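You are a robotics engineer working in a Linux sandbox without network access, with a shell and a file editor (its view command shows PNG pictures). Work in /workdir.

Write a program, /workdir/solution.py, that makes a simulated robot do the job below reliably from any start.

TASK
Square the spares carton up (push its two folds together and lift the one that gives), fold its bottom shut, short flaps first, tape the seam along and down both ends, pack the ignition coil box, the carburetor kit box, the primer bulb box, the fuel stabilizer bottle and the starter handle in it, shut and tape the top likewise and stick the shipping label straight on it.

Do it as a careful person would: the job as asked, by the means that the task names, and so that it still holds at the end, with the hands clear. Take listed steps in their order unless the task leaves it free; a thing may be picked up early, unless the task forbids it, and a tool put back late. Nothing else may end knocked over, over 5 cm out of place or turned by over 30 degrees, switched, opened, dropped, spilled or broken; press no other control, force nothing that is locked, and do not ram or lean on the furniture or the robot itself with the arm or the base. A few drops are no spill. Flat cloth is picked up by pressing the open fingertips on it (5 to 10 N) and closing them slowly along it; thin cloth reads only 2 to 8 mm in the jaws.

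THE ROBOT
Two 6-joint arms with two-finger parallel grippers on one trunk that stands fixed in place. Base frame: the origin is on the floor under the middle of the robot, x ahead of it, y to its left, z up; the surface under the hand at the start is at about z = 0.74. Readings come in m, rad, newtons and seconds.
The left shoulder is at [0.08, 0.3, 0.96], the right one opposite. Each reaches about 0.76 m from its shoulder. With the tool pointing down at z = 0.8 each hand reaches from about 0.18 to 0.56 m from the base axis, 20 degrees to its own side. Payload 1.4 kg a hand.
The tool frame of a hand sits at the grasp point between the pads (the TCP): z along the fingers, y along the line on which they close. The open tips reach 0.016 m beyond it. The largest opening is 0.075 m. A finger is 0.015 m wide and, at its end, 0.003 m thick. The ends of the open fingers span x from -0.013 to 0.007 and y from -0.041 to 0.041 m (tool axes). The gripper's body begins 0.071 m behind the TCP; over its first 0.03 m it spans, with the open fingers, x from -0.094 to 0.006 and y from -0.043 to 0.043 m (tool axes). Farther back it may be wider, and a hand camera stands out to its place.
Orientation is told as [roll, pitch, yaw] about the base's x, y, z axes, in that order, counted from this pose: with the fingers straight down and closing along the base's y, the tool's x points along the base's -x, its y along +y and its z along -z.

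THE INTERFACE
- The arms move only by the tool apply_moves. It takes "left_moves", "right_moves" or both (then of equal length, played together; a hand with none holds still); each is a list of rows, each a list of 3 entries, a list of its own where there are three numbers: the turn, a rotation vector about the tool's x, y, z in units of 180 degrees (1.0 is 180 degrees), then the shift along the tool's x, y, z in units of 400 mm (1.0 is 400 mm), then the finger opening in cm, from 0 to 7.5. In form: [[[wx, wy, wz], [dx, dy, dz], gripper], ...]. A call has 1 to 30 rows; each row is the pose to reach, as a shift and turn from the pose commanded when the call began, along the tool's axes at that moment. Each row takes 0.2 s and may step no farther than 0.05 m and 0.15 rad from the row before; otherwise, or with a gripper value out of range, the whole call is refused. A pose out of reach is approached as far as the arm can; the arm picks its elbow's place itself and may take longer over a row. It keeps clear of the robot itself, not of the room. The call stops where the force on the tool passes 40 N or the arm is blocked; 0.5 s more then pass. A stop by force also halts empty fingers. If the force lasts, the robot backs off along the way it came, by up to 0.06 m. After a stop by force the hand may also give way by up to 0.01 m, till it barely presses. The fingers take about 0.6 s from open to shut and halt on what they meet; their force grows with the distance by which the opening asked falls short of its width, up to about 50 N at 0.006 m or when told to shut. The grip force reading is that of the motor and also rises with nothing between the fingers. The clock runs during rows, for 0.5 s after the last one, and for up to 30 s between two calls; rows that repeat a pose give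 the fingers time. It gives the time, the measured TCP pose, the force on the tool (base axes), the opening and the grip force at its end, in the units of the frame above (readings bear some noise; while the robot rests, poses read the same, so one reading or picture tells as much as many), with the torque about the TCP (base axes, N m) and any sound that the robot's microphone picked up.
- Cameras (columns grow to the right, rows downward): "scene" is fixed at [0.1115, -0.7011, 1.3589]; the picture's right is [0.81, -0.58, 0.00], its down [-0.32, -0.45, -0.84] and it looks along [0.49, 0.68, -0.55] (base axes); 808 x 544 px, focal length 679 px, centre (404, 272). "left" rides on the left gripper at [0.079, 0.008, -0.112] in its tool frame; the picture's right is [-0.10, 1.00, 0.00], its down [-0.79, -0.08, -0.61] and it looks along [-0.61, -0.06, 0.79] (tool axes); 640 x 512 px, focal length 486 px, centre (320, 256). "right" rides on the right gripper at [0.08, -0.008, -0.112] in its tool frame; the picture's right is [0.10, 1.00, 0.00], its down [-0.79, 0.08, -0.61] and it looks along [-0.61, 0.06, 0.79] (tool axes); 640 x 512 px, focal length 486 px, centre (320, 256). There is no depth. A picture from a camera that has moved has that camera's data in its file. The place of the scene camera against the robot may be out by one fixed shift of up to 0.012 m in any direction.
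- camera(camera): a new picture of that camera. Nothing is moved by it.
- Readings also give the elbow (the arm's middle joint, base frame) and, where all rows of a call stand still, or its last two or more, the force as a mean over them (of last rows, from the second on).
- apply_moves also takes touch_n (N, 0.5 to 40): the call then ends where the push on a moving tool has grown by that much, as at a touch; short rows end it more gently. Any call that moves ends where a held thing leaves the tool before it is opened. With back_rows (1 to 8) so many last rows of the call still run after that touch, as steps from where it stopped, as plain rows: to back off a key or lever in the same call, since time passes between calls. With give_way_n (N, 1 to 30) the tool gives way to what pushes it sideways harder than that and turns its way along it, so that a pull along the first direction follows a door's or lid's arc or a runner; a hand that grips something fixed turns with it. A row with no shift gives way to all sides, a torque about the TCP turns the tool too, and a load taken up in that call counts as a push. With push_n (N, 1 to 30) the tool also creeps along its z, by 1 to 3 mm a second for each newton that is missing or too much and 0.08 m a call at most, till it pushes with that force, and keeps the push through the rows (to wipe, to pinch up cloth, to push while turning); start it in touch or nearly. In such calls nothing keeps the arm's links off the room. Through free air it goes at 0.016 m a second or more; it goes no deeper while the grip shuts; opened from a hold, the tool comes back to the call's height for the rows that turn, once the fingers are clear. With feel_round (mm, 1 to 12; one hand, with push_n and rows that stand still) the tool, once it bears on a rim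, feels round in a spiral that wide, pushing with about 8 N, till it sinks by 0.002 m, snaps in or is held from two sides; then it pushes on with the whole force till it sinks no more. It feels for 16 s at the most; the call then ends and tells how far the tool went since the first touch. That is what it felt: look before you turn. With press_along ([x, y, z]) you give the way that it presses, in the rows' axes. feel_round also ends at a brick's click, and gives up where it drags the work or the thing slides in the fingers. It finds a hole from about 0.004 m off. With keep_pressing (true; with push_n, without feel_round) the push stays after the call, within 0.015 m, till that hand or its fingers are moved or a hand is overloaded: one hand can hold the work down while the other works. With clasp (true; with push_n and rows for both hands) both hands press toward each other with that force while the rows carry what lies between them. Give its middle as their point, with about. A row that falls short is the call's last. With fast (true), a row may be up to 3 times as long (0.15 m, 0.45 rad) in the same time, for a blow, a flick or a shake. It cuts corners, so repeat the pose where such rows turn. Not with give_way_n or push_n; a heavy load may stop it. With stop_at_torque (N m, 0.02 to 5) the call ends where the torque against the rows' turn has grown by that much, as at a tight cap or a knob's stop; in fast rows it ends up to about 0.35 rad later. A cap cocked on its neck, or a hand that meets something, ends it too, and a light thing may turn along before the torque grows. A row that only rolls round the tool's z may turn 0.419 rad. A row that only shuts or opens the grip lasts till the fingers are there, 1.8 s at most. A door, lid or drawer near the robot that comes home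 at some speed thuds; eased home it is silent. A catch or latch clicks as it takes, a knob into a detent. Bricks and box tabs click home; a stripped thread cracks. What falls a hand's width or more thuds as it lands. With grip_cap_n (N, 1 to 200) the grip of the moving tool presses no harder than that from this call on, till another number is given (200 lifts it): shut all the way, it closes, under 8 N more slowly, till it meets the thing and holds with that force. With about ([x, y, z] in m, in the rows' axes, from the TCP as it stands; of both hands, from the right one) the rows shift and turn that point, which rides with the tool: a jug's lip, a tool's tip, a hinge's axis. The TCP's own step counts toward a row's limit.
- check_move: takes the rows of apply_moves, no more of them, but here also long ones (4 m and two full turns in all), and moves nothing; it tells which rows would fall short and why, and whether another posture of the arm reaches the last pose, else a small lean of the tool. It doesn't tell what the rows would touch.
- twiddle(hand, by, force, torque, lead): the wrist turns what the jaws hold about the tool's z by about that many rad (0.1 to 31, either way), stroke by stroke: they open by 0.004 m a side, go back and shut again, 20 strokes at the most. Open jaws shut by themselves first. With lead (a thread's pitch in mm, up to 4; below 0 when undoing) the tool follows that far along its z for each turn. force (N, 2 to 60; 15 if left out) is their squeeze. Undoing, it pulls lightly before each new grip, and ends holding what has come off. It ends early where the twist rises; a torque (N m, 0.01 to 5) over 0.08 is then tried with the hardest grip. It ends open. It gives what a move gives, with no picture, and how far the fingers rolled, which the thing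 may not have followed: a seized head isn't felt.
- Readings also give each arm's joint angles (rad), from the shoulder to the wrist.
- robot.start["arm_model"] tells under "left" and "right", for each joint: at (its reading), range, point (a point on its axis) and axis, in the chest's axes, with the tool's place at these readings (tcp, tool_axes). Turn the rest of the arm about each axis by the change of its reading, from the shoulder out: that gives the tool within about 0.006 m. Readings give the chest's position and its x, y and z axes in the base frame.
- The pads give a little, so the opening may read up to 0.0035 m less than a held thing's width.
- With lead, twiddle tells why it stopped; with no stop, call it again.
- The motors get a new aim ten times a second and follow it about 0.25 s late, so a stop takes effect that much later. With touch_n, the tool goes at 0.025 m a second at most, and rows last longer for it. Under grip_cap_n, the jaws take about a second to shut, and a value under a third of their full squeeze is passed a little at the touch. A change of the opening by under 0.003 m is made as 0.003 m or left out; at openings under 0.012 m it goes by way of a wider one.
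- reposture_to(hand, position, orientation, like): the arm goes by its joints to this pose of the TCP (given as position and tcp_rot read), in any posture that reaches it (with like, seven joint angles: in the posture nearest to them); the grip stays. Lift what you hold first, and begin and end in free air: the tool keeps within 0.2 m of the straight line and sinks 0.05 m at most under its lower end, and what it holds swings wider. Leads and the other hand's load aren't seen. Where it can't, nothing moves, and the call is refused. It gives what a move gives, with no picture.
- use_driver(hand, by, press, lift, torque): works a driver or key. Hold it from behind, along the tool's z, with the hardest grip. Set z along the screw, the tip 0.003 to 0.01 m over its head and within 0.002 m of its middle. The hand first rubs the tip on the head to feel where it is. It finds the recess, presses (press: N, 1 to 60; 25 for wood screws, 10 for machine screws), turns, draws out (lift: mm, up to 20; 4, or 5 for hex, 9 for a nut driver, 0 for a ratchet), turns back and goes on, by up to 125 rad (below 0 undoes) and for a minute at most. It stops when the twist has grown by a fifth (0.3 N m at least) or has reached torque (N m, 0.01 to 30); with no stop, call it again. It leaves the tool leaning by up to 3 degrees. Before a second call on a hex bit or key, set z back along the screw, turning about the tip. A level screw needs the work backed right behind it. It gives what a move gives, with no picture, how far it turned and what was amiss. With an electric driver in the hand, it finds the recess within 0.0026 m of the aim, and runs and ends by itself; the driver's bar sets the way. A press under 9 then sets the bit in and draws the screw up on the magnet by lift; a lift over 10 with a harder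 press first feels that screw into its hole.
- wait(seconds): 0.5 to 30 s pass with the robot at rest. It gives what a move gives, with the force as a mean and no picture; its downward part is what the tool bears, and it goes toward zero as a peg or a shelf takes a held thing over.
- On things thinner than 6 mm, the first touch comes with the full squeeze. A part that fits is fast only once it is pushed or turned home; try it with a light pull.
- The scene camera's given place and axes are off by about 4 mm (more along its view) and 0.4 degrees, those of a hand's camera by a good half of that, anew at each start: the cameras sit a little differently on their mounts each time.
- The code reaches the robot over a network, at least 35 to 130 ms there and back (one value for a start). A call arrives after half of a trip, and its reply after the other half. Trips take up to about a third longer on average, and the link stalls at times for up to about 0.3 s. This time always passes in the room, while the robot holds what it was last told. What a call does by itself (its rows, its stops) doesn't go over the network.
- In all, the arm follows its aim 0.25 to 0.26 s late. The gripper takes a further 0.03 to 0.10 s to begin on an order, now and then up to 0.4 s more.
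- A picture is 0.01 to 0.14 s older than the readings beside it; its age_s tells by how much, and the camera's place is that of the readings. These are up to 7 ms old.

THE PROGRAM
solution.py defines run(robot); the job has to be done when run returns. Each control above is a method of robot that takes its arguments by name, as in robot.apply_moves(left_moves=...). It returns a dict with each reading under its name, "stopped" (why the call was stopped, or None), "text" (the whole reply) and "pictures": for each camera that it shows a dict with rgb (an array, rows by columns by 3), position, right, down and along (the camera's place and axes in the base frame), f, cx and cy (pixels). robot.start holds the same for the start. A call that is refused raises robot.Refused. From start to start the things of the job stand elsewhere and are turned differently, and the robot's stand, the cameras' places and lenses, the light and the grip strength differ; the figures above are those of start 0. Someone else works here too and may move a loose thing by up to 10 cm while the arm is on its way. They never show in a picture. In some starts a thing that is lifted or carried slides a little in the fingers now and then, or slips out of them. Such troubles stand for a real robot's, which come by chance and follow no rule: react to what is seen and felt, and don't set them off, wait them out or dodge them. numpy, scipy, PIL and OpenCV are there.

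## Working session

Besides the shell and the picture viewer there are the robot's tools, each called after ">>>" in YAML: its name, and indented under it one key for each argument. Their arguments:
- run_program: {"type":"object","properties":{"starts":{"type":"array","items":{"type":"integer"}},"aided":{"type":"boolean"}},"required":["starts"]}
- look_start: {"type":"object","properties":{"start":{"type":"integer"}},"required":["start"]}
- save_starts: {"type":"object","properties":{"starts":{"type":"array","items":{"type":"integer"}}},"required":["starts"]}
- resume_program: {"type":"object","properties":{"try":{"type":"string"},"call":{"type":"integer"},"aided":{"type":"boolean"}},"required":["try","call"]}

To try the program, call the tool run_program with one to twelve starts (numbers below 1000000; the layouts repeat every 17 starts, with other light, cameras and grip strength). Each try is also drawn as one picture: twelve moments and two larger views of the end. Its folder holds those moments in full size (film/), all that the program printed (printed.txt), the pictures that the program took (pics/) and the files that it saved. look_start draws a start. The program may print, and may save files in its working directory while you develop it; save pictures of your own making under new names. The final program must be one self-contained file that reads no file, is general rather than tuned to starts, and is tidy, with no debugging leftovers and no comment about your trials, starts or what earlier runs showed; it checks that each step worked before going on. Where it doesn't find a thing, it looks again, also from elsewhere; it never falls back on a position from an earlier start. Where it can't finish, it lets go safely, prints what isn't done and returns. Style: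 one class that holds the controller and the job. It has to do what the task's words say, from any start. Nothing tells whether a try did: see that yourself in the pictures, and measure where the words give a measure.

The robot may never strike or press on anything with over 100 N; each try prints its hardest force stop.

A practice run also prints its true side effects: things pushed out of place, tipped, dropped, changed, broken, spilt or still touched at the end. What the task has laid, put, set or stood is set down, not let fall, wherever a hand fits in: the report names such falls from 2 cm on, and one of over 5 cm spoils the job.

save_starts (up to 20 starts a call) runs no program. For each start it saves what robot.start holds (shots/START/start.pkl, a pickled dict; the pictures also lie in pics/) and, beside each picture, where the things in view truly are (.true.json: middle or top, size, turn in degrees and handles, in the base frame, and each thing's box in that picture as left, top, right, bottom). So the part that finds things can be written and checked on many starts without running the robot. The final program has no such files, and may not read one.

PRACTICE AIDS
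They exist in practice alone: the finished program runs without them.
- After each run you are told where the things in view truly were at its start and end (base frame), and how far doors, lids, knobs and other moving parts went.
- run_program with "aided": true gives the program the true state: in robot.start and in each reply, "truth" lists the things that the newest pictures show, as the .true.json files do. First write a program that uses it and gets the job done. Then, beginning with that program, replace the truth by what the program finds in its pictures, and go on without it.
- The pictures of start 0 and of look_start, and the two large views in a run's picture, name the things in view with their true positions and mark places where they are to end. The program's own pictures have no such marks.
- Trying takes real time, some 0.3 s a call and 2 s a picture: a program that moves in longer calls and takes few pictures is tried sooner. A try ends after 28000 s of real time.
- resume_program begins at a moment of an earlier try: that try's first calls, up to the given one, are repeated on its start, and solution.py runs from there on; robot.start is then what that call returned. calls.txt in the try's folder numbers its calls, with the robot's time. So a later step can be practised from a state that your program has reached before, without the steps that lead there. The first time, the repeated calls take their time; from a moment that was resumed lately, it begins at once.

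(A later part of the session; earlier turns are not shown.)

```bash
cd /workdir; cat src/f_arrange.py
```

```text
    # ------------------------------------------------------------ handling things

    def take(self, h, name, grasp):
        """Grips a thing from above and lifts it."""
        ware, expected = WARES[name], jaw_width(name, grasp)
        self.approach(h, name, (grasp[0] + 0.065 * self.things[name].axes[2], grasp[1]), min(7.5, 100 * expected + 2.5))
        p, R = gripping(self.things[name], grasp)
        self.move({h: [(p + 0.024 * UP, R)]}, speed=0.08)
        self.settle(h, within=0.002)
        self.move({h: [(p,)]}, speed=0.04, hold=1)
        self.settle(h, within=0.002, rounds=1)
        self.nudge(h, grip=0, hold=5, strict=False, grip_cap_n=ware.squeeze)
        print("   grip", name[:7], self.reading[h + "_width"], self.reading[h + "_grasp_force"])  #D
        thing, width = self.things[name], self.reading[h + "_width"]
        if not -0.006 < width - expected < 0.004:
            self.move({h: [(p, R), (p, R, min(7.5, 100 * width + 2.5))]}, speed=0.04, hold=3, strict=False)
            self.astray, self.doubts[name] = (name, h), self.doubts[name] + 1
            if name in SPARES and min(abs(width - ware.size[1:])) < 0.003:
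                self.things[name] = lying(name, thing.origin, about(UP, heading(thing.axes[:, 0])) @ about(X, 90 * (thing.axes[2, 2] > 0.5)))
            raise RuntimeError(f"the {name} wasn't gripped as it should be")
        self.homes.setdefault(name, self.things.pop(name))
        self.doubts[name] = 0
        self.hold(h, name, grasp)
        self.nudge(h, 0.01 * UP, speed=0.03)
        self.nudge(h, 0.05 * UP, speed=0.08)
        self.see_held(h)

    def put(self, h, goal, rise=0.06):
        """Sets what a hand holds down from above."""
        hand, name = self.hand[h], self.hand[h].load
        self.travel(h, *gripping(altered(goal, origin=goal.origin + rise * UP), hand.grasp))
        self.see_held(h)
        if rise > 0.06:
            self.check_carton()
        p, R = gripping(goal, hand.grasp)
        for height, speed in ((rise, 0.08), (0.02, 0.08)):
            self.move({h: [(p + height * UP, R)]}, speed=speed)
            self.settle(h, within=0.002)
        self.move({h: [(p + 0.004 * UP,)]}, speed=0.04)
        hand.weight = 0.0
        self.move({h: [(p, R, None, -0.5 * UP)]}, speed=0.03, hold=1)
        self.rep(h)  #D
        along = level(heading(R[:, 0]))
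        self.nudge(h, along * ((p + R @ hand.contact - self.point(h)) @ along), speed=0.03, hold=1)
        self.rep(h)  #D
        opening, out = 100 * jaw_width(name, hand.grasp) + 0.9, 0.03 * unit(UP - R[:, 1] * R[2, 1] * (abs(R[2, 1]) > 0.5))
        self.hold(h)
        del self.homes[name]
        self.things[name] = lying(name, goal.origin, about(UP, heading(goal.axes[:, 0])), lowest(moved(SHAPES[name], goal.origin, goal.axes)))
        self.nudge(h, grip=opening, push=ZERO, hold=3)
        self.move({h: [(p + out,)]}, speed=0.05)
        self.move({h: [(p + out + (rise - 0.03) * UP,)]})

    def plan_move(self, name, goal, rise=0.06, leans=(0,)):
        """Which hand takes a spare to the goal, with which grasp, and how it lands there; None if neither can."""
        spare, thing, plans = SPARES[name], self.things[name], []
        way, end, tilt, ahead, lean, pitch = np.array(list(product(
            (0, 180), (0, 180), (-40, -30, -20, -15, -10, -5, 0, 10, 20, 30, 40), np.unique(np.linspace(*spare.stretch, 5)),
            leans, (0, 7, -7) if len(leans) > 1 else (0,)))).T
        G = about(UP, way) @ about(Y, -tilt) @ about(X, 180)
        g = np.outer(ahead, X) + max(0.005, spare.size[2] - 0.019) * UP - G @ TIP
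        A = goal.axes @ about(X, lean) @ about(Y, pitch) @ about(UP, end)
        o = goal.origin + np.outer(np.abs(A[:, 2, :2]) @ spare.size[:2] / 2, UP)
        boxes, table = self.obstacles(name)[1:], FURNITURE[:1]
        flaps = [(centre, axes, half + 0.015) for centre, axes, half in panels(self.carton)[8:] if rise > 0.06]
        take, put = (thing.origin + g @ thing.axes.T, thing.axes @ G), (o + np.einsum("nij,nj->ni", A, g), A @ G)
        costs = 8 * abs(ahead - np.mean(spare.stretch)) + abs(lean) / 100 + abs(tilt) / 300 + abs(pitch) / 50
        for h in HANDS:
            slack = 0.01 * level(heading(thing.origin - COLUMN * vec(1, SIDE[h], 1)))
            stages = [(put[0] + height * UP, put[1], boxes, table) for height in (0, rise / 3, rise)]
            stages += [(take[0] + shift, take[1], boxes + flaps, table) for shift in (ZERO, 0.065 * UP + slack)]
            k, worth = self.best(h, stages, costs, 100 * spare.width + 0.5)
            if k is not None:
                plans.append(SimpleNamespace(hand=h, grasp=(g[k], G[k]), goal=make_thing(o[k], A[k]), rise=rise, worth=worth))
                print("   move plan", name[:7], h, way[k], end[k], tilt[k], ahead[k], lean[k], pitch[k], round(worth, 2))  #D
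        return max(plans, key=lambda plan: plan.worth, default=None)

    def transfer(self, name, plan):
        self.park(OTHER[plan.hand])
        self.take(plan.hand, name, plan.grasp)
        self.put(plan.hand, plan.goal, plan.rise)

    # ------------------------------------------------------------ making room

    def on_table(self, points):
        """How far inside the table's edge points lie."""
        centre, axes, half = self.table
        return (half[:2] - np.abs((points[..., :2] - centre[:2]) @ axes[:2, :2])).min(-1)

    def fixtures(self):
        """The things on the table that mustn't be pushed."""
        return self.obstacles("carton", *SPARES)[len(FURNITURE):]

    def choose_places(self):
        """Where the carton is to stand: across the robot for most work, and slanted for the long flaps and the tape."""
        def worth(place, usual):
            room = min(box_distance(place.origin, self.fixtures()).min() - 0.175, self.on_table(place.origin) - 0.09, 0)
            return 3 * room - norm(place.origin[:2] - usual)

        def taping_worth(place):
            p, R = zip(*gun_poses(GUN_GRASP, place), *gun_poses(GUN_GRASP, altered(place, origin=place.origin - FLAP * UP)))
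            ease = self.ease("right", np.array(p), np.array(R), 2.2, self.obstacles("carton", "tape gun", *SPARES)).min()
            return worth(place, (0.42, -0.02)) + 0.08 * min(ease, 0.6) - abs(heading(place.axes[:, 0]) - 150) / 1000

        places = [standing(make_carton(vec(x, y, 0), about(UP, 90)))
                  for x, y in product(np.arange(0.37, 0.46, 0.01), np.arange(-0.06, 0.09, 0.02))]
        self.across = max(places, key=lambda place: worth(place, (0.39, 0)))
        self.hold("right", "tape gun", GUN_GRASP)
        self.slanted = max((shifted(place, (0, 0, twist)) for place, twist in product(places, (48, 54, 60))), key=taping_worth)
        self.hold("right")
        print("   places", self.across.origin, self.slanted.origin, heading(self.slanted.axes[:, 0]))  #D

    def work_zone(self):
        """Where no spare should lie: round the places of the carton, and behind them."""
        return [(self.across.origin + 0.2 * X, np.eye(3), vec(0.2, 0.15, 1))] + [
            box for place in (self.across, self.slanted) for box in disc(place.origin, 0.19, 1)]

    def plan_drag(self, name, thing, half, changes, costs):
        """The best way to slide a thing of this half size by one of the changes (x, y, turn), as the changes along it."""
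        grid = np.array(list(product(*[np.linspace(-size, size, int(size / 0.015) + 2) for size in half[:2]], [0])))
        grid, shares = grid @ about(UP, heading(thing.axes[:, 0])).T, np.linspace(0, 1, 13)[:, None]
        detours = np.r_[[ZERO], np.random.default_rng(0).normal(0, vec(0.05, 0.05, 15 * changes[:, 2].any()), (40, 3))]
        loose = self.obstacles(name, "tape gun", "label feeder", "leaflet")[len(FURNITURE):]
        found, least = None, np.inf
        for k in np.argsort(costs):
            if costs[k] < least:
                paths = shares * changes[k] + (1 - np.abs(2 * shares - 1)) * detours[:, None]
                middles = (thing.origin + paths) * vec(1, 1, 0) + (TABLE + 0.008) * UP
                points = middles[:, :, None] + (grid @ about(UP, -paths[..., 2].ravel())).reshape(*paths.shape[:2], -1, 3)
                hard = box_distance(points, self.fixtures()).min((2, 3))
                totals = (costs[k] + norm(detours / vec(0.3, 0.3, 150)) + 0.4 * (box_distance(points, loose).min((1, 2)) < 0.008).sum(1)
                          + 200 * np.maximum(np.minimum(hard[0, 0] - 0.002 + 0.05 * shares.T, 0.02) - hard, 0).max(1)
                          + 100 * np.maximum(0.05 - self.on_table(middles)[:, 4:].min(1), 0))
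                if totals.min() < least:
                    found, least = paths[totals.argmin()], totals.min()
        print("   drag plan", name[:7], found[6], found[-1], round(least, 2))  #D
        return found

    def plan_press(self, name, thing, path, options, above=0.05):
        """The tool poses in which the hands press on a thing along its path, or None. An option is {hand: spot from its middle}."""
        flat, boxes = name == "carton", self.obstacles(name)
        body = panels(thing) if flat else moved(SHAPES[name], thing.origin, thing.axes)
        top, turns = vec(*thing.origin[:2], TABLE + (2.5 * CARD if flat else SPARES[name].size[2])), self.turns[self.turns[:, 2, 2] < -0.4]

        def poses(spot, change, R, rise=0.0):
            return touching(top + vec(*change[:2], rise) + about(UP, change[2]) @ spot, UP, R), R

        def stages_of(option, h):
            stages = []
            for change, rise in [(path[0], above), (path[-1], above)] + [(change, 0) for change in path[::3]]:
                spin = about(UP, change[2])
                stages.append((*poses(option[h], change, turns, rise), boxes, moved(body, top - spin @ top + vec(*change[:2], 0), spin)))
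            return stages, 1 + turns[:, 2, 2]

        found, worth = self.share(options, stages_of)
        print("   press", name[:7], found and {h: turns[k][:, 2].round(1) for h, k in found[1].items()}, round(worth, 2))  #D
        return found and {h: [poses(found[0][h], change, turns[k]) for change in path] for h, k in found[1].items()}

    def drag(self, ways, rise, force):
        """Slides a thing over the table by pressing the fingertips on it; tells whether they have stayed on it."""
        self.move({h: [(way[0][0] + 0.01 * UP, way[0][1])] for h, way in ways.items()}, speed=0.06)
        self.settle(*ways, within=0.002)
        self.move({h: [way[0], (None, None, None, -force * UP)] for h, way in ways.items()}, speed=0.04, hold=2, strict=False)
        self.rep(*ways)  #D
        self.move({h: [(*b, None, force * (0.3 * unit(b[0] - a[0]) - UP)) for a, b in zip(way, way[1:])] for h, way in ways.items()},
                  speed=0.05, hold=1, strict=False)
        self.rep(*ways)  #D
        stayed = all(self.pose(h)[0][2] > way[-1][0][2] - 0.014 for h, way in ways.items())
        self.move({h: [(*self.pose(h), None, ZERO), (self.pose(h)[0] + rise * UP,)] for h in ways}, speed=0.06)
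        return stayed

    def drag_spare(self, name, path):
        old = self.things[name]
        options = [{h: -0.22 * SPARES[name].size[2] * unit(path[1])} for h in HANDS]
        ways = self.plan_press(name, old, path, options) or self.plan_press(name, old, path[:7], options)
        if not ways:
            raise RuntimeError(f"the {name} is out of reach")
        (h, way), = ways.items()
        self.park(OTHER[h])
        if self.doubts.pop(name, 0) > 1:
            self.travel(h, way[0][0] + 0.05 * UP, way[0][1], 0)
        else:
            self.approach(h, name, ((way[0][0] + 0.05 * UP - old.origin) @ old.axes, old.axes.T @ way[0][1]), 0)
        stayed = self.drag({h: [(p + self.things[name].origin - old.origin, R) for p, R in way]}, 0.05, 4.5)
        self.things[name] = shifted(old, path[len(way) - 1 if stayed else 2])
        self.see(name, h)

    def topple(self, name):
        """Lays a spare flat that stands on a narrow side: grips it by its faces and sets it down leaning, so that it tips over."""
        thing, boxes, plans = self.things[name], self.obstacles(name)[1:], []
        top, middle = max(((c[2] + np.abs(R[2]) @ half, c) for c, R, half in moved(SHAPES[name], thing.origin, thing.axes)), key=lambda pair: pair[0])
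        edge = np.cross(thing.axes[:, 2], UP)
        way, tilt = np.array(list(product((0, 180), range(-40, 41, 10)))).T
        R = frame(UP, edge) @ about(UP, way) @ about(Y, -tilt) @ about(X, 180)
        g, G = (vec(*middle[:2], top - 0.017) - R @ TIP - thing.origin) @ thing.axes, thing.axes.T @ R
        for h, spot, lean, twist in product(HANDS, (middle, self.free_spots(name, middle, self.work_zone())[0][0]), (55, -55), (0, 45, -45)):
            goal = lying(name, spot, about(UP, twist) @ about(edge, lean) @ thing.axes)
            stages = [(at.origin + g @ at.axes.T + rise * UP, at.axes @ G, boxes, FURNITURE[:1]) for at in (thing, goal) for rise in (0, 0.065)]
            k, worth = self.best(h, stages, abs(tilt) / 100 + 10 * max(0.08 - box_distance(spot, boxes).min(), 0), 100 * SPARES[name].size[2] + 2)
            if k is not None:
                plans.append(SimpleNamespace(hand=h, grasp=(g[k], G[k]), goal=goal, rise=0.06, worth=worth))
        if not plans:
            raise RuntimeError(f"the {name} can't be laid flat")
        plan = self.good_enough(plans)
        self.transfer(name, plan)
        self.see(name, plan.hand)

    def free_spots(self, name, near, zone):
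        """Handy places for a spare outside the zone, the best first: the place, its bearing from the arm and its cost."""
        side, reach, bearing = np.array(list(product((1, -1), np.arange(0.26, 0.57, 0.05), range(-60, 125, 7)))).T
        spots = np.c_[COLUMN[0] + reach * cos(bearing), side * (COLUMN[1] + reach * sin(bearing)), np.full(len(side), TABLE)]
        room = np.minimum(box_distance(spots, self.obstacles(name)[1:]).min(1), self.on_table(spots) + 0.015)
        costs = (norm(spots - near) + 10 * np.maximum(0.09 - room, 0) + 3 * np.maximum(abs(reach - 0.37) - 0.06, 0)
                 + 0.3 * (side < 0) + (norm(spots - near) < 0.03) + 9 * (room < 0.06))
        inside = box_distance(spots, zone).min(1) < 0.055
        costs = costs + inside * (1 + 2 * norm(spots - spots[np.argmin(costs + 9 * inside)]))
        free = [k for k in np.argsort(costs) if room[k] > 0.06]
        if not free:
            raise RuntimeError(f"there is no room for the {name}")
        return spots[free], (side * bearing)[free], costs[free]

    def bring(self, name, zone):
        """Moves a spare to a handy place outside the zone: carries it where it can be gripped, else drags it.

        One that can't be made out may lean on something; pressed on and dragged, it comes to lie flat."""
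        thing, clear = self.things[name], self.doubts[name] < 2
        if thing.axes[2, 2] < 0.5:
            if clear:
                return self.topple(name)
            thing = self.things[name] = lying(name, thing.origin + thing.axes @ SPARES[name].middle, np.eye(3))
        spots, bearings, costs = self.free_spots(name, thing.origin, zone)
        for (spot, bearing), twist in product(zip(spots[:8], bearings) if clear and self.plan_move(name, thing) else [], (0, 45, -45)):
            plan = self.plan_move(name, make_thing(spot, about(UP, bearing + twist)))
            if plan and plan.worth > 0:
                return self.transfer(name, plan)
        shifts = (spots - thing.origin) * vec(1, 1, 0)
        return self.drag_spare(name, self.plan_drag(name, thing, SPARES[name].size / 2, shifts, 3 * costs + 60 * np.maximum(norm(shifts) - 0.25, 0)))

    def plan_sliding(self, carton, patience, above):
        """The path on which the flat carton goes to where both hands get at its folds, and where the hands may press on it."""
        goals = np.array([(*carton.origin[:2], heading(carton.axes[:, 0])),
                          *product(np.arange(0.33, 0.46, 0.03), np.arange(-0.06, 0.13, 0.03), range(-125, -54, 10))])
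        changes, costs = wrap(goals - goals[0]), np.abs(wrap(goals - vec(0.38, 0, -85))) @ vec(10, 6, 0.02)
        worths = [self.square_worth(shifted(carton, change)) for change in changes]
        path = self.plan_drag("carton", carton, FLAT, changes, costs - (norm(changes) == 0) / patience + np.interp(worths, (-3, 0, 0.6), (30, 2, 0)))
        options = [{h: 0.09 * SIDE[h] * level(90 + twist - path[-1][2] / 2) for h in HANDS} for twist in (0, 25, -25)]
        if not path.any() or self.plan_press("carton", carton, path, options, above):
            return path, options
        return self.plan_drag("carton", carton, FLAT, changes[1:] * vec(1, 1, 0), costs[1:]), [{h: ZERO} for h in HANDS]

    def clear(self, zone):
        """Takes all spares out of a zone."""
        for _ in range(12):
            inside = [name for name in SPARES if box_distance(
                self.things[name].origin + SPARES[name].balls[:, :3] @ self.things[name].axes.T, zone).min() < SPARES[name].size[2] / 2]
            print("   astray", inside)  #D
            if not inside:
                return
            self.bring(min(inside, key=lambda name: norm(self.things[name].origin - COLUMN)), zone)
        raise RuntimeError("the work place couldn't be cleared")

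    def arrange(self):
        """Clears the work place of spares, and slides the flat carton there."""
        for slides in range(5):
            flat, rise = opened(self.carton, 2.0), 0.04 + WIDTH * sin(self.carton.skew)
            path, options = self.plan_sliding(flat, 1 / (1 + slides), rise)
            zone = [(c.origin, about(UP, heading(c.axes[:, 0])), FLAT + 0.01) for c in (shifted(flat, change) for change in path)]
            origin, axes, _ = zone[-1]
            self.clear(zone[2:] * bool(path.any()) + [(origin - 0.025 * axes[:, 0], axes, FLAT + vec(0.03, 0.01, 0)),
                                                      (origin - FLAT[0] * axes[:, 0], axes, vec(0.1, 0.07, 1))] + self.work_zone())
            if not path.any():
                return
            ways = self.plan_press("carton", flat, path, options, rise)
            if ways:
                self.reach({h: [(way[0][0] + rise * UP, way[0][1], 0)] for h, way in ways.items()})
                self.drag(ways, rise, 7)
                self.carton, self.maybe = shifted(self.carton, path[-1]), [shifted(flat, path[-1]), self.carton]
                self.see_carton()
        raise RuntimeError("the flat carton couldn't be slid to the work place")
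```

```bash
cd /workdir; ls runs/101_start100; cut -c1-220 runs/101_start100/log.txt | grep -v "move plan" | head -150
```

```text
calls.txt
film
film.png
log.txt
pics
pics.pkl
printed.txt
s01_trouble_scene.jpg
s02_trouble_scene.jpg
s03_trouble_scene.jpg
s04_trouble_scene.jpg
s05_trouble_scene.jpg
s06_trouble_scene.jpg
s07_trouble_scene.jpg
s08_end_scene.jpg
solution.py
states.pkl
   no view right [ 0.2578 -0.3097  0.7461]
   no view right [ 0.2578 -0.3097  0.7461]
   no view right [ 0.2578 -0.3097  0.7461]
   calibrated 16 0.85
   calibrated 16 0.94
   find tape gu #39 at -0.181 -0.528 48 0.56 24 | at 0.492 0.044 -32 0.17 419
   find label f #39 508 199 mm -70.5 deg 0.25 492 | 284 -17 mm -80.9 deg 0.18 472
   find leaflet #39 -3 1 mm -0.1 deg 0.60 565 | 353 470 mm 115.5 deg 0.12 234
   find starter #39 -2 4 mm 1.5 deg 0.92 168 | -2 4 mm 0.1 deg 0.91 168
   find primer  #39 -3 3 mm -0.7 deg 0.77 118 | -4 3 mm -0.4 deg 0.76 118
   find ignitio #39 -4 3 mm -0.1 deg 0.84 177 | -4 3 mm 0.1 deg 0.84 177
   find fuel st #39 -1 2 mm -0.9 deg 0.91 274 | -1 2 mm -1.3 deg 0.91 273
   find carbure #39 -3 3 mm -3.5 deg 0.84 91 | -3 3 mm -4.0 deg 0.82 91
   calibrated 16 0.85
   find label f #39 503 195 mm 109.4 deg 0.41 276 | 507 199 mm -70.3 deg 0.35 289
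   calibrated 16 0.72
   table [-0.0751 -0.0725  1.903 ] 0.72 496
   calibrated 29 0.68
   places [0.39  0.    0.863] [ 0.42  -0.02   0.863] 143.99999999999997
MARK finding the things call 71 t 170.3 cpu 37
   drag plan carton [0.0669 0.123  9.7742] [ 0.1338  0.246  19.5483] 2.86
   press carton {'left': array([-0.1, -0.6, -0.8]), 'right': array([-0.3, -0.1, -1. ])} 0.15
   astray ['carburetor kit box', 'fuel stabilizer bottle', 'ignition coil box', 'primer bulb box', 'starter handle']
   approach fuel st -1 -1 mm -1.1 deg -> 1 2 mm -0.3 deg dz -5 0.97 95 [np.float64(0.27), np.float64(0.85)]
   grip fuel st 0.0439 10.3
   held fuel st #82 [ 0.0035  0.0005 -0.7388] 0.55
   held fuel st #85 [-0.0059 -0.004  -4.8661] 0.2
  #95 t=212.9 r pt [ 0.155 -0.61   0.757] e [ 1.7 -4.3 10.3] deg [-0.8 -0.3 -0.1] F [-0.4, 0.2, 11.8] w 0.0439 10.0
  #96 t=213.8 r pt [ 0.155 -0.61   0.756] e [ 2.7 -8.9  9.3] deg [-1.7 -0.2 -0.2] F [1.2, 0.5, 11.3] w 0.0439 9.6
   astray ['carburetor kit box', 'ignition coil box', 'primer bulb box', 'starter handle']
   approach starter -1 2 mm 0.2 deg -> -2 1 mm 0.1 deg dz -3 0.98 64 [np.float64(0.37), np.float64(0.66)]
   grip starter 0.0248 9.2
   held starter #109 [0.0001 0.0008 0.0851] 0.87
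   held starter #112 [-0.0039  0.0034 -1.8232] 0.62
  STOP 117 ['stopped in row 2 (right hand): the force on the tool passed its limit at 40 N (the readings are from after the stop); the commanded pose is now the measured one']
Trouble: stopped in row 2 (right hand): the force on the tool passed its limit at 40 N (the readings are from after the stop); the commanded pose is now the measured one
    at move:859 < put:1411 < transfer:1453 < bring:1607 < clear:1631 #117
== trouble #118 at [ 0.258 -0.309  0.747] x -124.8 z [ 0.82 -0.57 -0.  ] skew 2 bot [? ? 0 ?] top [? ? 0 ?]
   held starter #124 [-0.0063  0.0032 -0.8487] 0.95
  #132 t=271.5 r pt [ 0.378 -0.051  0.74 ] e [ 0.7 -0.4 -1.9] deg [-0.1  0.1 -0.1] F [-1.2, -0.6, 0.0] w 0.0205 8.8
  #133 t=272.4 r pt [ 0.376 -0.049  0.739] e [-1.1  1.4 -2.6] deg [-0.1  0.3  0.2] F [-0.7, -0.8, -0.5] w 0.0205 9.6
   find carton #142 -1 1 -1 mm -0.1 deg sk 1/2 0.99 172
   drag plan carton [0.0663 0.1238 9.8455] [ 0.1325  0.2475 19.691 ] 2.46
   press carton {'left': array([-0.2, -0.4, -0.9]), 'right': array([ 0.1, -0. , -1. ])} 1.03
   astray ['carburetor kit box', 'ignition coil box', 'primer bulb box', 'starter handle']
   approach starter 2 -1 mm 0.1 deg -> 1 3 mm -0.0 deg dz -1 0.97 36 [np.float64(0.21), np.float64(0.38)]
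   grip starter 0.0264 13.2
   held starter #155 [-0.0017  0.0012  1.062 ] 0.7
   held starter #158 [-0.0017  0.0006  1.246 ] 0.58
  #165 t=330.9 r pt [ 0.03  -0.617  0.771] e [ -9.1 -20.9  25.9] deg [-3.3  2.7  0.8] F [4.5, -10.4, 16.4] w 0.0261 12.4
  #166 t=332.5 r pt [ 0.03  -0.62   0.771] e [-10.5 -44.7  26.2] deg [-7.7  3.1  0.7] F [3.7, -13.5, 17.8] w 0.0261 12.6
   astray ['carburetor kit box', 'ignition coil box', 'primer bulb box']
   approach primer  0 -0 mm -0.2 deg -> -4 -2 mm 0.3 deg dz -4 0.9 52 [np.float64(0.39), np.float64(0.9)]
   grip primer  0.0389 12.1
   held primer  #182 [-0.0034 -0.0014  0.1489] 0.46
   held primer  #184 [-0.0036 -0.0003 -1.0398] 0.72
  #192 t=372.9 r pt [ 0.266 -0.652  0.755] e [ 2.2 -2.   2.1] deg [-0.1 -0.3  0. ] F [-1.6, 0.5, 5.1] w 0.0389 12.8
  #193 t=373.9 r pt [ 0.264 -0.653  0.755] e [ 2.7 -3.9  2.1] deg [-0.1 -0.3 -0.3] F [-0.5, 1.8, 4.3] w 0.0389 12.9
   astray ['carburetor kit box', 'ignition coil box']
   approach ignitio -2 3 mm -0.2 deg -> -1 0 mm -0.4 deg dz -3 1.0 92 [np.float64(0.43), np.float64(1.0)]
   grip ignitio 0.0515 12.5
   held ignitio #209 [ 0.0041 -0.001   1.2214] 0.96
   held ignitio #212 [ 0.0005 -0.0052  3.4898] 0.79
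  #220 t=417.1 r pt [-0.092 -0.625  0.76 ] e [-1.4 -1.5  3.4] deg [-0.3  0.2  0.2] F [1.0, 2.3, 4.1] w 0.0515 13.2
  #221 t=418.1 r pt [-0.092 -0.626  0.761] e [-2.3 -3.6  4.1] deg [-0.3  0.5  0.2] F [0.0, -0.2, 4.3] w 0.0515 12.7
   astray ['carburetor kit box']
   approach carbure -4 1 mm -2.0 deg -> -4 0 mm -0.4 deg dz -6 1.0 62 [np.float64(0.45), np.float64(1.0)]
   grip carbure 0.0472 12.7
   held carbure #238 [ 0.0045  0.0007 -1.725 ] 0.33
   held carbure #240 [ 0.0068 -0.0048  1.0554] 0.97
  #248 t=460.9 r pt [ 0.186 -0.714  0.742] e [-0.4 -0.7 -0.2] deg [ 0.2 -0.2 -0.1] F [-0.6, -0.4, 3.3] w 0.0472 12.5
  #249 t=461.8 r pt [ 0.186 -0.714  0.742] e [-0.3 -1.2 -0.2] deg [ 0.2 -0.2 -0.1] F [-0.6, 1.2, 3.8] w 0.0472 12.8
   astray []
   press carton {'right': array([-0.3,  0.2, -0.9]), 'left': array([ 0.1, -0.3, -0.9])} 1.22
  #262 t=483.6 r pt [ 0.209 -0.381  0.752] e [3.3 0.  1.8] deg [-0.1 -0.9 -0.1] F [0.4, -0.2, 6.8] w 0.0 0.0
  #262 t=483.6 l pt [ 0.311 -0.237  0.756] e [ 1.8 -3.1  5.6] deg [-0.7 -0.6  0.1] F [-0.1, 1.3, 9.3] w 0.0 34.3
  #264 t=492.2 r pt [ 0.379 -0.135  0.751] e [12.5 12.1  1.5] deg [ 2.1 -3.8  0.3] F [-0.5, -0.2, 0.8] w 0.0003 0.0
  #264 t=492.2 l pt [0.418 0.021 0.753] e [ 4.3 -6.2  2.5] deg [-2.1 -0.7 -0.7] F [0.0, -3.7, 6.4] w 0.0 34.5
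   find carton #270 19 38 -0 mm 6.2 deg sk 2/2 0.81 198 | 19 38 -0 mm 6.2 deg sk 2/2 0.81 198
   drag plan carton [0.0113 0.0093 5.9953] [ 0.0226  0.0186 11.9905] 0.86
   press carton {'left': array([ 0.1, -0. , -1. ]), 'right': array([-0.1, -0.1, -1. ])} 1.29
   astray []
   press carton {'right': array([ 0.1, -0. , -1. ]), 'left': array([ 0.1, -0.2, -1. ])} 1.28
  #280 t=514.3 r pt [ 0.322 -0.151  0.751] e [1.1 5.  2.2] deg [ 1.2 -0.3 -0. ] F [0.0, -0.6, 2.7] w 0.0003 0.0
  #280 t=514.3 l pt [ 0.415 -0.003  0.754] e [ 1.5 -1.6  4.6] deg [ 0.  -0.5 -0.1] F [0.2, 0.2, 9.5] w 0.0 34.5
  #281 t=517.5 r pt [ 0.379 -0.135  0.754] e [18.6 10.3  5.2] deg [ 3.  -3.4 -0.3] F [-0.6, -1.2, 0.5] w 0.0003 0.1
  #281 t=517.5 l pt [0.422 0.016 0.755] e [ 2.4 -8.9  4.9] deg [-2.4  0.2  0.8] F [-1.1, -3.4, 7.1] w 0.0 34.1
   find carton #287 6 17 -1 mm -0.4 deg sk 1/2 0.99 213 | 6 17 -1 mm -0.4 deg sk 1/2 0.99 213
   drag plan carton [ 0.0083 -0.0002  6.2241] [ 0.0165 -0.0004 12.4483] 0.86
   press carton {'left': array([ 0. ,  0.2, -1. ]), 'right': array([ 0.1, -0. , -1. ])} 1.29
   astray []
   press carton {'left': array([ 0.1, -0. , -1. ]), 'right': array([ 0. ,  0.2, -1. ])} 1.29
  #297 t=540.4 l pt [0.419 0.017 0.753] e [-1.2 -0.6  3.6] deg [ 0.2  0.1 -0.5] F [-0.7, 0.9, 10.9] w 0.0 34.8
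  #297 t=540.4 r pt [ 0.33  -0.138  0.751] e [ 3.  -1.9  2.1] deg [-0.7 -0.5 -0.4] F [0.1, 0.3, 2.4] w 0.0003 0.1
  #298 t=543.6 l pt [0.421 0.019 0.754] e [ 1.5 -5.9  4.8] deg [-1.1 -0.4 -0.2] F [-0.1, -4.0, 9.8] w 0.0 34.5
  #298 t=543.6 r pt [ 0.381 -0.151  0.753] e [19.6 -5.6  3.2] deg [-0.8 -3.6 -0.7] F [-0.6, 0.1, 0.9] w 0.0003 0.0
   find carton #304 -1 3 -1 mm 0.4 deg sk 1/2 0.95 227 | -1 3 -1 mm 0.4 deg sk 1/2 0.95 227
   drag plan carton [ 0.0073 -0.0001  6.1445] [ 0.0145 -0.0002 12.2889] 0.86
   press carton {'left': array([-0.1, -0.1, -1. ]), 'right': array([ 0. ,  0.2, -1. ])} 1.29
   astray []
   press carton {'right': array([ 0.1, -0. , -1. ]), 'left': array([-0.1, -0.1, -1. ])} 1.28
  #314 t=569.2 r pt [ 0.364 -0.144  0.751] e [-1.6  4.9  1.6] deg [1.1 0.9 0.4] F [0.4, 0.6, 3.2] w 0.0003 0.2
  #314 t=569.2 l pt [0.387 0.031 0.753] e [2.3 0.9 3.2] deg [-0.1 -0.6  0.4] F [0.1, 0.1, 10.2] w 0.0 35.2
  #315 t=572.4 r pt [ 0.411 -0.141  0.754] e [10.9  8.1  5. ] deg [ 2.4 -1.  -0.5] F [-0.7, -0.7, -0.6] w 0.0003 0.1
  #315 t=572.4 l pt [0.386 0.028 0.754] e [ 5.3 -1.4  4.3] deg [-0.6 -1.1  0.1] F [3.0, 2.7, 10.4] w 0.0 34.5
   find carton #321 -0 3 -1 mm -0.6 deg sk 1/2 0.98 230 | -0 3 -1 mm -0.6 deg sk 1/2 0.98 230
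   drag plan carton [ 0.0072 -0.      6.6326] [ 0.0145 -0.0001 13.2653] 0.86
   press carton {'right': array([ 0.1, -0. , -1. ]), 'left': array([ 0.1, -0. , -1. ])} 1.29
   astray []
   press carton {'left': array([ 0.1, -0. , -1. ]), 'right': array([ 0.1, -0. , -1. ])} 1.29
  #331 t=595.9 l pt [0.346 0.025 0.755] e [-1.  -0.8  5.7] deg [-0.  -0.2 -0.6] F [-2.0, 1.1, 12.7] w 0.0 35.2
  #331 t=595.9 r pt [ 0.404 -0.143  0.75 ] e [-0.1  2.4  1.1] deg [ 0.7 -0.3 -0.1] F [-0.2, -0.3, 1.6] w 0.0003 0.0
  #332 t=599.1 l pt [0.344 0.022 0.755] e [1.4 5.2 5.8] deg [ 1.1 -0.   0.1] F [0.4, 4.3, 8.6] w 0.0 34.5
  #332 t=599.1 r pt [ 0.455 -0.132  0.752] e [18.2  4.2  2.5] deg [ 2.  -3.6 -0.3] F [-0.5, -0.4, 0.0] w 0.0003 0.1
   find carton #338 -1 4 0 mm -0.2 deg sk 2/2 0.91 221 | -1 4 0 mm -0.2 deg sk 2/2 0.91 220
Trouble: the flat carton couldn't be slid to the work place
    at arrange:1651 < square_up:1752 < attempt:2357 #338
== trouble #339 at [ 0.375 -0.064  0.746] x -118.3 z [ 0.88 -0.47 -0.  ] skew 2 bot [0 ? 0 0] top [0 0 0 0]
   find carton #347 0 3 -0 mm -0.3 deg sk 2/2 1.00 221
   drag plan carton [0.0071 0.0008 6.7963] [ 0.0142  0.0017 13.5926] 0.86
   press carton {'left': array([ 0.1, -0. , -1. ]), 'right': array([ 0.1, -0. , -1. ])} 1.28
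   astray []
   press carton {'right': array([-0.1, -0.1, -1. ]), 'left': array([ 0.1, -0.2, -1. ])} 1.27
  #357 t=629.9 r pt [ 0.404 -0.141  0.75 ] e [-0.1  6.2  0.5] deg [ 1.3  0.1 -0.2] F [0.5, 0.1, 2.5] w 0.0003 0.0
  #357 t=629.9 l pt [0.351 0.021 0.755] e [ 3.1 -3.1  6.2] deg [-0.9 -0.6 -0.1] F [-1.5, 0.8, 12.5] w 0.0 34.5
  #358 t=633.1 r pt [ 0.451 -0.125  0.749] e [13.7 11.3  0.2] deg [ 3.  -2.9 -0.8] F [-1.4, -0.6, 0.1] w 0.0003 0.0
  #358 t=633.1 l pt [0.344 0.015 0.755] e [ 1.4 -1.9  5.6] deg [-0.1 -0.5  0.4] F [-1.1, 5.1, 8.4] w 0.0 34.1
   find carton #364 -2 1 -0 mm -0.2 deg sk 2/2 0.99 212 | -2 1 -0 mm -0.2 deg sk 2/2 0.99 212
   drag plan carton [0.0098 0.0037 6.4269] [ 0.0196  0.0074 12.8537] 0.86
   press carton {'left': array([-0.1, -0.1, -1. ]), 'right': array([ 0. ,  0.2, -1. ])} 1.28
   astray []
   press carton {'right': array([ 0. ,  0.2, -1. ]), 'left': array([ 0.1, -0.2, -1. ])} 1.28
  #376 t=661.9 r pt [ 0.361 -0.159  0.75 ] e [ 0.8 -2.2  0.8] deg [-0.9 -0.  -0.2] F [-0.3, -0.8, 3.9] w 0.0003 0.0
  #376 t=661.9 l pt [0.383 0.022 0.754] e [2.3 0.3 4.3] deg [-0.2 -0.3  0.3] F [-0.3, 0.5, 12.0] w 0.0 34.5
  #377 t=665.1 r pt [ 0.416 -0.148  0.753] e [16.2  1.4  3.7] deg [-0.7 -3.8  0.2] F [-1.1, -0.6, 0.9] w 0.0003 0.0
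  #377 t=665.1 l pt [0.384 0.023 0.754] e [ 4.1 -6.1  4.9] deg [-1.2 -1.  -0.3] F [0.1, -2.0, 9.7] w 0.0 34.3
   find carton #383 -3 4 -1 mm 0.2 deg sk 1/2 1.00 218 | -3 4 -1 mm 0.1 deg sk 1/2 1.00 218
   drag plan carton [0.0101 0.0019 7.1161] [ 0.0202  0.0037 14.2321] 0.86
   press carton {'right': array([ 0. ,  0.2, -1. ]), 'left': array([ 0.1, -0. , -1. ])} 1.28
   astray []
   press carton {'left': array([ 0.1, -0. , -1. ]), 'right': array([ 0.1, -0. , -1. ])} 1.29
  #394 t=691.3 l pt [0.341 0.021 0.755] e [-0.8 -1.   6.1] deg [ 0.   0.1 -0.2] F [-1.7, 0.9, 10.4] w 0.0 35.3
  #394 t=691.3 r pt [ 0.4   -0.147  0.75 ] e [2.8 2.5 0.9] deg [ 0.2 -0.3 -0.4] F [1.2, 0.7, 4.9] w 0.0003 0.0
  #395 t=694.5 l pt [0.341 0.019 0.755] e [-1.1  2.9  5.7] deg [0.8 0.7 0.9] F [-2.0, 2.6, 9.6] w 0.0 34.9
  #395 t=694.5 r pt [ 0.456 -0.132  0.75 ] e [18.1  4.6  1. ] deg [ 1.7 -3.5 -1.5] F [-1.4, -1.3, 0.9] w 0.0003 0.1
   find carton #401 0 2 -0 mm 0.4 deg sk 1/2 0.99 230 | 0 2 -0 mm 0.4 deg sk 1/2 0.99 230
   drag plan carton [0.0075 0.0028 6.7159] [ 0.0151  0.0057 13.4318] 0.86
   press carton {'right': array([-0.1, -0.1, -1. ]), 'left': array([ 0.1, -0.2, -1. ])} 1.28
   astray []
   press carton {'right': array([-0.1, -0.1, -1. ]), 'left': array([ 0.1, -0. , -1. ])} 1.29
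```

```bash
cd /workdir; cat src/e_look.py
```

```text
    # ------------------------------------------------------------ seeing

    def photo(self, source, held=True):
        """Takes a picture; the arms are left out of it, and so is what they hold unless held is False."""
        shot = self.robot.camera(camera=source)["pictures"][source]
        picture = SimpleNamespace(source=source, focal=shot["f"], centre=vec(shot["cx"], shot["cy"]), told=camera_pose(shot))
        if source in HANDS:
            arm, (eye, axes) = self.arm[source], picture.told
            R = axes @ arm.mount[1].T
            q = inverse(arm, eye - R @ arm.mount[0], R)[0]
            picture.q = q[0] + FLEX * (own_weight(arm, q) + self.load_torques(source, q, self.hand[source].push))[0]
        self.place_cameras([picture])
        cover = []
        for h, hand in self.hand.items():
            carried = np.r_[hand_balls(SIDE[h], 100 * self.reading[h + "_width"]), hand.held[:None if held else 0]]
            centres, radii = arm_balls(self.arm[h], self.posture(h), carried)
            cover += list(centres[0][:, None] + (radii + (0.006 if h == source else 0.015))[:, None, None] * unit(CUBE))
        hidden = shadow(picture, cover)
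        hidden[410:] |= source in HANDS
        picture.image = develop(shot["rgb"], hidden)
        if self.tints:
            balance(picture, self.tints[source])
        self.keep(picture, shot, cover)  #D
        return picture

    def photos(self, **options):
        return [self.photo(source, **options) for source in ("scene", *HANDS)]

    def place_cameras(self, pictures):
        """Gives pictures the places from which they were truly taken."""
        for picture in pictures:
            if picture.source == "scene":
                picture.eye, picture.axes = picture.told[0] + self.scene_error[:3], picture.told[1] @ turn(self.scene_error[3:])
        for h, arm in self.arm.items():
            own = [picture for picture in pictures if picture.source == h]
            if own:
                p, R, _, _ = forward(arm, np.array([picture.q for picture in own]) + arm.error[:6])
                eyes = p + arm.error[6:9] + R @ (arm.mount[0] + arm.error[9:12])
                for picture, eye, axes in zip(own, eyes, R @ arm.mount[1] @ turn(arm.error[12:])):
                    picture.eye, picture.axes = eye, axes

    def view(self, h, target, distance, unlike=(), facing=ZERO, held=True, above=11):
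        """Takes a hand, with its fingers shut, to look at a spot, and gives its picture in a list (empty if it can't).

        The arm's posture is as little like those of the pictures given as can be, or else near the present one.
        Where the spot is on a face, facing is its normal. It shows so many degrees above the picture's middle."""
        arm, hand, boxes = self.arm[h], self.hand[h], self.obstacles()
        backs = np.array([level(bearing) * cos(angle) + UP * sin(angle) for bearing in range(0, 360, 15) for angle in range(30, 79, 12)])
        R = np.array([frame(-back, np.cross(back, UP)) for back in backs])[:, None] @ about(UP, np.arange(0, 360, 20))
        R = R.reshape(-1, 3, 3) @ (arm.mount[1] @ about(X, above)).T
        eyes = np.repeat(target + distance * backs, 18, 0)
        p = eyes - R @ arm.mount[0]
        q, others = self.solve(h, p, R)[0], [picture.q for picture in unlike if picture.source == h]
        costs = -0.5 * np.min([norm((q - other) * vec(1.5, 1, 1, 1, 1, 0.6)) for other in others], 0) if others else 0
        costs = costs + 0.08 * np.abs(q - hand.q).sum(1) + 2 * np.maximum(0.1 - SIDE[h] * (p - target)[:, 1], 0)
        costs = costs + 2 * blocked(eyes, eyes + 0.6 * (target - eyes), self.obstacles("unknown"), 1) - 2 * np.repeat(backs @ facing, 18)
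        for _ in range(3):
            k, worth = self.best(h, [(p, R, boxes, (), self.balls(OTHER[h]))], costs, 0)
            if k is None:
                break
            if self.route(h, q[k], 0) is not None:
                self.travel(h, p[k], R[k], 0)
                return [self.photo(h, held)]
            costs = costs + 9 * (norm(q - q[k]) < 0.6)
        print("   no view", h, target)  #D
        return []

    def scan(self, bearings, reaches):
        """Pictures of the table round both arms."""
        pictures = []
        for h in HANDS:
            for bearing, reach in product(bearings, reaches):
                pictures += self.view(h, COLUMN * vec(1, SIDE[h], 1) + reach * level(SIDE[h] * bearing) + TABLE * UP, 0.52)
            self.park(h)
        return pictures

    def match(self, name, thing, pictures, reaches=FAR, spread=(*POSE_SPREAD, 1e-5)):
        """The thing as it best fits the pictures near where it is thought to be, and how well it fits, from 0 to 1.

        The spread tells how far off its x, y, turn and height may be. The gun's handle and roll must both fit,
        since either alone looks the same when it is turned."""
        def changed(values):
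            new = shifted(thing, values)
            if name != "carton":
                return altered(new, origin=new.origin + values[3] * UP)
            return altered(standing(new, skew=new.skew + values[3]), flaps=new.flaps + values[4:].reshape(2, 4))

        if name == "carton":
            loose = [1e-3 if end in thing.taped else 12 if (2 * end - 1) * thing.axes[2, 2] > 0.5 else 1 for end in (BOTTOM, TOP)]
            spread = (*POSE_SPREAD, 1 if thing.taped else 8, *np.repeat(loose, 4))
        spread, others = np.array(spread), self.obstacles(name, "unknown")
        values, share, seen = fit(lambda trial: parts_of(name, changed(trial)), 0 * spread, spread, pictures, reaches, others)
        for part in parts_of(name, changed(values)) * (name == "tape gun"):
            _, own, points = fit(lambda _: [part], (), (), pictures, (), others)
            share = min(share, 0.25 + own * min(1, points / 20))
        return altered(changed(values), seen=seen), share * min(1, seen / 30)

    def seek(self, name, thing, pictures, reach):
        """The likeliest poses of a thing within reach of where it was."""
        face = thing.axes @ SHAPES[name][0][1] if name == "leaflet" else np.eye(3)
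        bearings = np.arange(-60, 61, 10) if name == "carton" and reach < 0.5 else np.arange(0, 360, 10)
        others = self.obstacles(name, "unknown")[1:]
        changes = search(parts_of(name, thing), thing.origin, face, pictures, others, reach, bearings, self.on_table, self.random)
        return [shifted(thing, change) for change in changes]

    def find(self, name, guesses, pictures, reach=0.2):
        """The best match to one of the guesses, or, where none is good, to what lies within reach of them."""
        def better(old, new):
            """A match that is tried later has to be clearly better, and for the carton not just by showing less of it."""
            old_worth, new_worth = ((2 * share - 1) * thing.seen for thing, share in (old, new))
            return new if new[1] > old[1] + 0.02 and (name != "carton" or new_worth > old_worth) else old

        def likeliest():
            return reduce(better, found)

        found = [self.match(name, guess, pictures) for guess in guesses if reach < 0.5]
        for guess in guesses:
            if not found or likeliest()[1] < (0.8 if name == "carton" else 0.7):
                found += [self.match(name, pose, pictures, (0.08, 0.05) * (name == "leaflet") + FAR)
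                          for pose in self.seek(name, guess, pictures, reach)]
        found += [self.match(name, twin, pictures) for twin in twins(name, likeliest()[0])]
        self.judge(name, found)  #D
        return likeliest()

    def calibrate(self, pictures, reaches):
        """Fits the errors of the arms and cameras to the pictures of the things that are known; tells how well they fit."""
        things = {name: thing for name, thing in self.things.items() if name in LOOKS} | {"carton": self.carton}

        def build(values):
            self.arm["left"].error, self.arm["right"].error, self.scene_error = np.split(values[:36], [15, 30])
            self.place_cameras(pictures)
            return [part for (name, thing), change in zip(things.items(), values[36:].reshape(-1, 3))
                    for part in parts_of(name, shifted(thing, change))]

        now = np.r_[self.arm["left"].error, self.arm["right"].error, self.scene_error, np.zeros(3 * len(things))]
        spread = np.r_[ARM_SPREAD, ARM_SPREAD, SCENE_SPREAD, np.tile(POSE_SPREAD, len(things))]
        values, share, _ = fit(build, now, spread, pictures, reaches, FURNITURE)
        self.things.update({name: shifted(thing, change) for (name, thing), change in zip(things.items(), values[36:].reshape(-1, 3))})
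        self.carton = self.things.pop("carton")
        for h in HANDS:
            self.hand[h].q = self.posture(h)
        print("   calibrated", len(pictures), round(share, 2))  #D
        return share

    def slot_depth(self, carton, pictures):
        """How much darker the flat carton is where the slots between the flaps of its upper layer should be."""
        middle, along, _, half = walls(carton)
        spots = middle[3] - along[3] * half[3] + np.outer(np.r_[0.056:0.115:0.006, -0.056:-0.115:-0.006], carton.axes[:, 2])
        spots = spots[:, None] + np.outer(np.linspace(-0.012, 0.012, 17), along[0])
        values = np.concatenate([sample(picture.image, project(picture, spots)[0]) for picture in pictures])
        light = values[values[..., 3].min(1) == 255, :, 2]
        return np.sum(np.median(light, 1) - light.min(1))

    def learn_tints(self, pictures):
        """Takes each camera's tint from the table round the flat carton."""
        spots = (self.carton.origin + self.random.uniform(-0.27, 0.27, (3000, 3))) * vec(1, 1, 0) + TABLE * UP
        spots = spots[np.abs(box_distance(spots, panels(self.carton)).min(1) - 0.04) < 0.025]
        self.tints = {source: table_tint([picture for picture in pictures if picture.source == source], spots)
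                      for source in ("scene", *HANDS)}
        for picture in pictures:
            balance(picture, self.tints[picture.source])

    def find_flat_carton(self, pictures):
        """Finds the flat carton and, from it, roughly the errors of the arms and cameras; adds to the pictures."""
        self.carton = self.seek("carton", flat_carton(0.3, 0, 0), pictures, 0.7)[0]
        for h in HANDS:
            for _ in range(3):
                pictures += self.view(h, self.carton.origin, 0.48, pictures)
            self.park(h)
        self.calibrate(pictures, (0.05, 0.04) + FAR)
        self.carton = max((shifted(self.carton, (0, 0, a)) for a in (0, 180)), key=lambda c: self.slot_depth(c, pictures))
        if self.calibrate(pictures, FAR) < 0.65:
            raise RuntimeError("the flat carton wasn't seen well")
        self.learn_tints(pictures)

    def find_table(self, pictures):
        """Fits the table's top, from the leaflet that stands near its back edge."""
        leaflet = self.things["leaflet"]
        guess = altered(leaflet, origin=leaflet.origin - 0.195 * leaflet.axes[:, 1])

        def top(change):
            return [(shifted(guess, change).origin, shifted(guess, change).axes, vec(0.6, 0.345, 0.0005))]

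        change, share, seen = fit(lambda trial: [(top(trial), "bare")], ZERO, vec(0.04, 0.04, 8), pictures,
                           (0.12, 0.08, 0.05, 0.03, 0.02), self.obstacles()[1:])
        print("   table", change, round(share, 2), seen)  #D
        self.table = top(change)[0]

    def survey(self):
        """Finds all things, and from them the errors of the arms and cameras. The hands stay high till all is known."""
        self.things, self.carton, self.tints = {"unknown": make_thing(ZERO, np.eye(3))}, None, {}
        for h in HANDS:
            self.park(h)
        pictures = [self.photo("scene")]
        for scan in SCANS:
            pictures += self.scan(*scan)
            if self.carton is None:
                self.find_flat_carton(pictures)
            for least in (0.5, 0.38):
                for name in [name for name in ON_TABLE if name not in self.things]:
                    thing, share = self.find(name, [make_thing(vec(0.3, 0, TABLE), np.eye(3))], pictures, 0.7)
                    if share > least:
                        self.things[name] = thing
                self.calibrate(pictures, FAR)
            missing = [name for name in ON_TABLE if name not in self.things]
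            if not missing:
                break
        else:
            raise RuntimeError("not found: " + ", ".join(missing))
        del self.things["unknown"]
        self.find_table(pictures)
        for h, names in (("left", list(SPARES)[:3]), ("right", ("tape gun", "label feeder"))):
            for distance in (0.26, 0.33, 0.26, 0.33):
                pictures += self.view(h, self.carton.origin, distance, pictures)
            for name in names:
                pictures += self.view(h, self.things[name].origin, 0.26, pictures)
            self.park(h)
        self.calibrate(pictures, NEAR)
        if self.match("carton", self.carton, pictures, ())[1] < 0.7:
            raise RuntimeError("the carton has moved while it was being looked at")

    def see_carton(self):
        """Looks where the carton is and in which of the states that it may be in, and at what lies round it; gives the pictures."""
        pictures = []
        for tips in ((), (), (90, 180, 270)):
            for h in HANDS:
                if not self.hand[h].load:
                    pictures += self.view(h, self.carton.origin, 0.44, pictures)
            pictures.append(self.photo("scene"))
            tipped = [standing(self.carton, axes=self.carton.axes @ about(X, tip)) for tip in tips if self.carton.skew > 75]
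            carton, share = self.find("carton", [self.carton, *self.maybe, *tipped], pictures)
            if share > 0.55:
                self.carton, self.maybe = carton, []
                break
        else:
            raise RuntimeError("the carton isn't seen as it should be")
        for name, thing in self.things.items():
            there, share = self.match(name, thing, pictures, ())
            if there.seen > 25 and share < 0.25 and not self.packed(name):
                there, share = self.find(name, [thing], pictures)
                self.things[name] = there if share > 0.7 and norm(there.origin - thing.origin) < 0.13 else thing
        return pictures

    def check_carton(self):
        """Makes sure, just before it is touched, that the carton is still where it was."""
        pictures = self.photos()
        if any(self.match("carton", self.carton, pictures, reaches)[1] < least for reaches, least in (((), 0.3), (NEAR, 0.4))):
            carton, share = self.find("carton", [self.carton], pictures)
            if share > 0.5 and np.ptp([walls(carton)[0], walls(self.carton)[0]], axis=0).max() > 0.012:
                self.carton = carton
                raise RuntimeError("the carton has been moved")

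    def see_near(self, name, h, guess, enough=0.5):
        """The thing as it lies near a guess, on whichever of its sides, or None; looks from as many places as it takes."""
        guesses, pictures, likely = [lying(name, guess.origin, axes) for axes in (guess.axes, *RESTS[name])], [], guess
        for distance, count, least in ((0.3, 1, 0.7), (0.42, 4, 0.85), (0.3, 4, enough)):
            pictures += self.view(h, vec(*likely.origin[:2], TABLE), distance, pictures) + [self.photo("scene")]
            thing, share = self.find(name, guesses[:count], pictures)
            if share > least - 0.02 * self.failures and self.on_table(thing.origin) > -0.02:
                return thing
            likely = thing if share > 0.35 and count > 1 else guess
        return None

    def see(self, name, h):
        """Looks where a thing lies: near where it was, else all over the table."""
        thing, pictures = self.see_near(name, h, self.things[name]), []
        for scan in SCANS:
            if thing is None:
                pictures += self.scan(*scan)
                likely, share = self.find(name, [lying(name, vec(0.3, 0), axes) for axes in RESTS[name]], pictures, 0.7)
                thing = self.see_near(name, HANDS[int(likely.origin[1] < 0)], likely, 0.7) if share > 0.3 else None
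        if thing is None:
            raise RuntimeError(f"the {name} isn't to be seen")
        self.things[name] = thing
        return thing

    def approach(self, h, name, grasp, grip):
        """Takes a hand to a pose that is given in a thing's axes, and makes sure from there where the thing lies."""
        old = self.things[name]
        self.travel(h, *gripping(old, grasp), grip)
        pictures = [self.photo(h)]
        (thing, share), *others = [self.match(name, pose, pictures, spread=(0.008, 0.008, 8, 0.006)) for pose in [old] + twins(name, old)]
        print("   approach", name[:7], self.off(name, old), "->", self.off(name, thing), "dz %.0f" % (1e3 * (thing.origin[2] - TABLE)), round(share, 2), thing.seen, [round(o[1], 2) for o in others])  #D
        if share > max([0.6] + [other - 0.15 for _, other in others]) and apart(thing, old) < 0.015:
            self.things[name] = thing
            return
        self.doubts[name] += 1
        if apart(self.see(name, h), old) > 0.015:
            raise RuntimeError(f"the {name} wasn't where it had been")
        self.travel(h, *gripping(self.things[name], grasp), grip)

    def see_held(self, h):
        """Looks how far a spare sits off its planned place between the fingers."""
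        name, (place, axes) = self.hand[h].load, self.hand[h].grasp

        def grasp(change):
            return place + axes @ vec(change[0], 0, change[1]), axes @ about(Y, change[2])

        if name in SPARES:
            change, share, _ = fit(lambda trial: parts_of(name, self.held_thing(h, grasp(trial))), ZERO, vec(0.008, 0.005, 6),
                                   [self.photo(h, held=False)], NEAR, FURNITURE)
            print("   held", name[:7], f"#{self.n}", change, round(share, 2))  #D
            if share > 0.8:
                self.hold(h, name, grasp(0.7 * change[0] * X))
```

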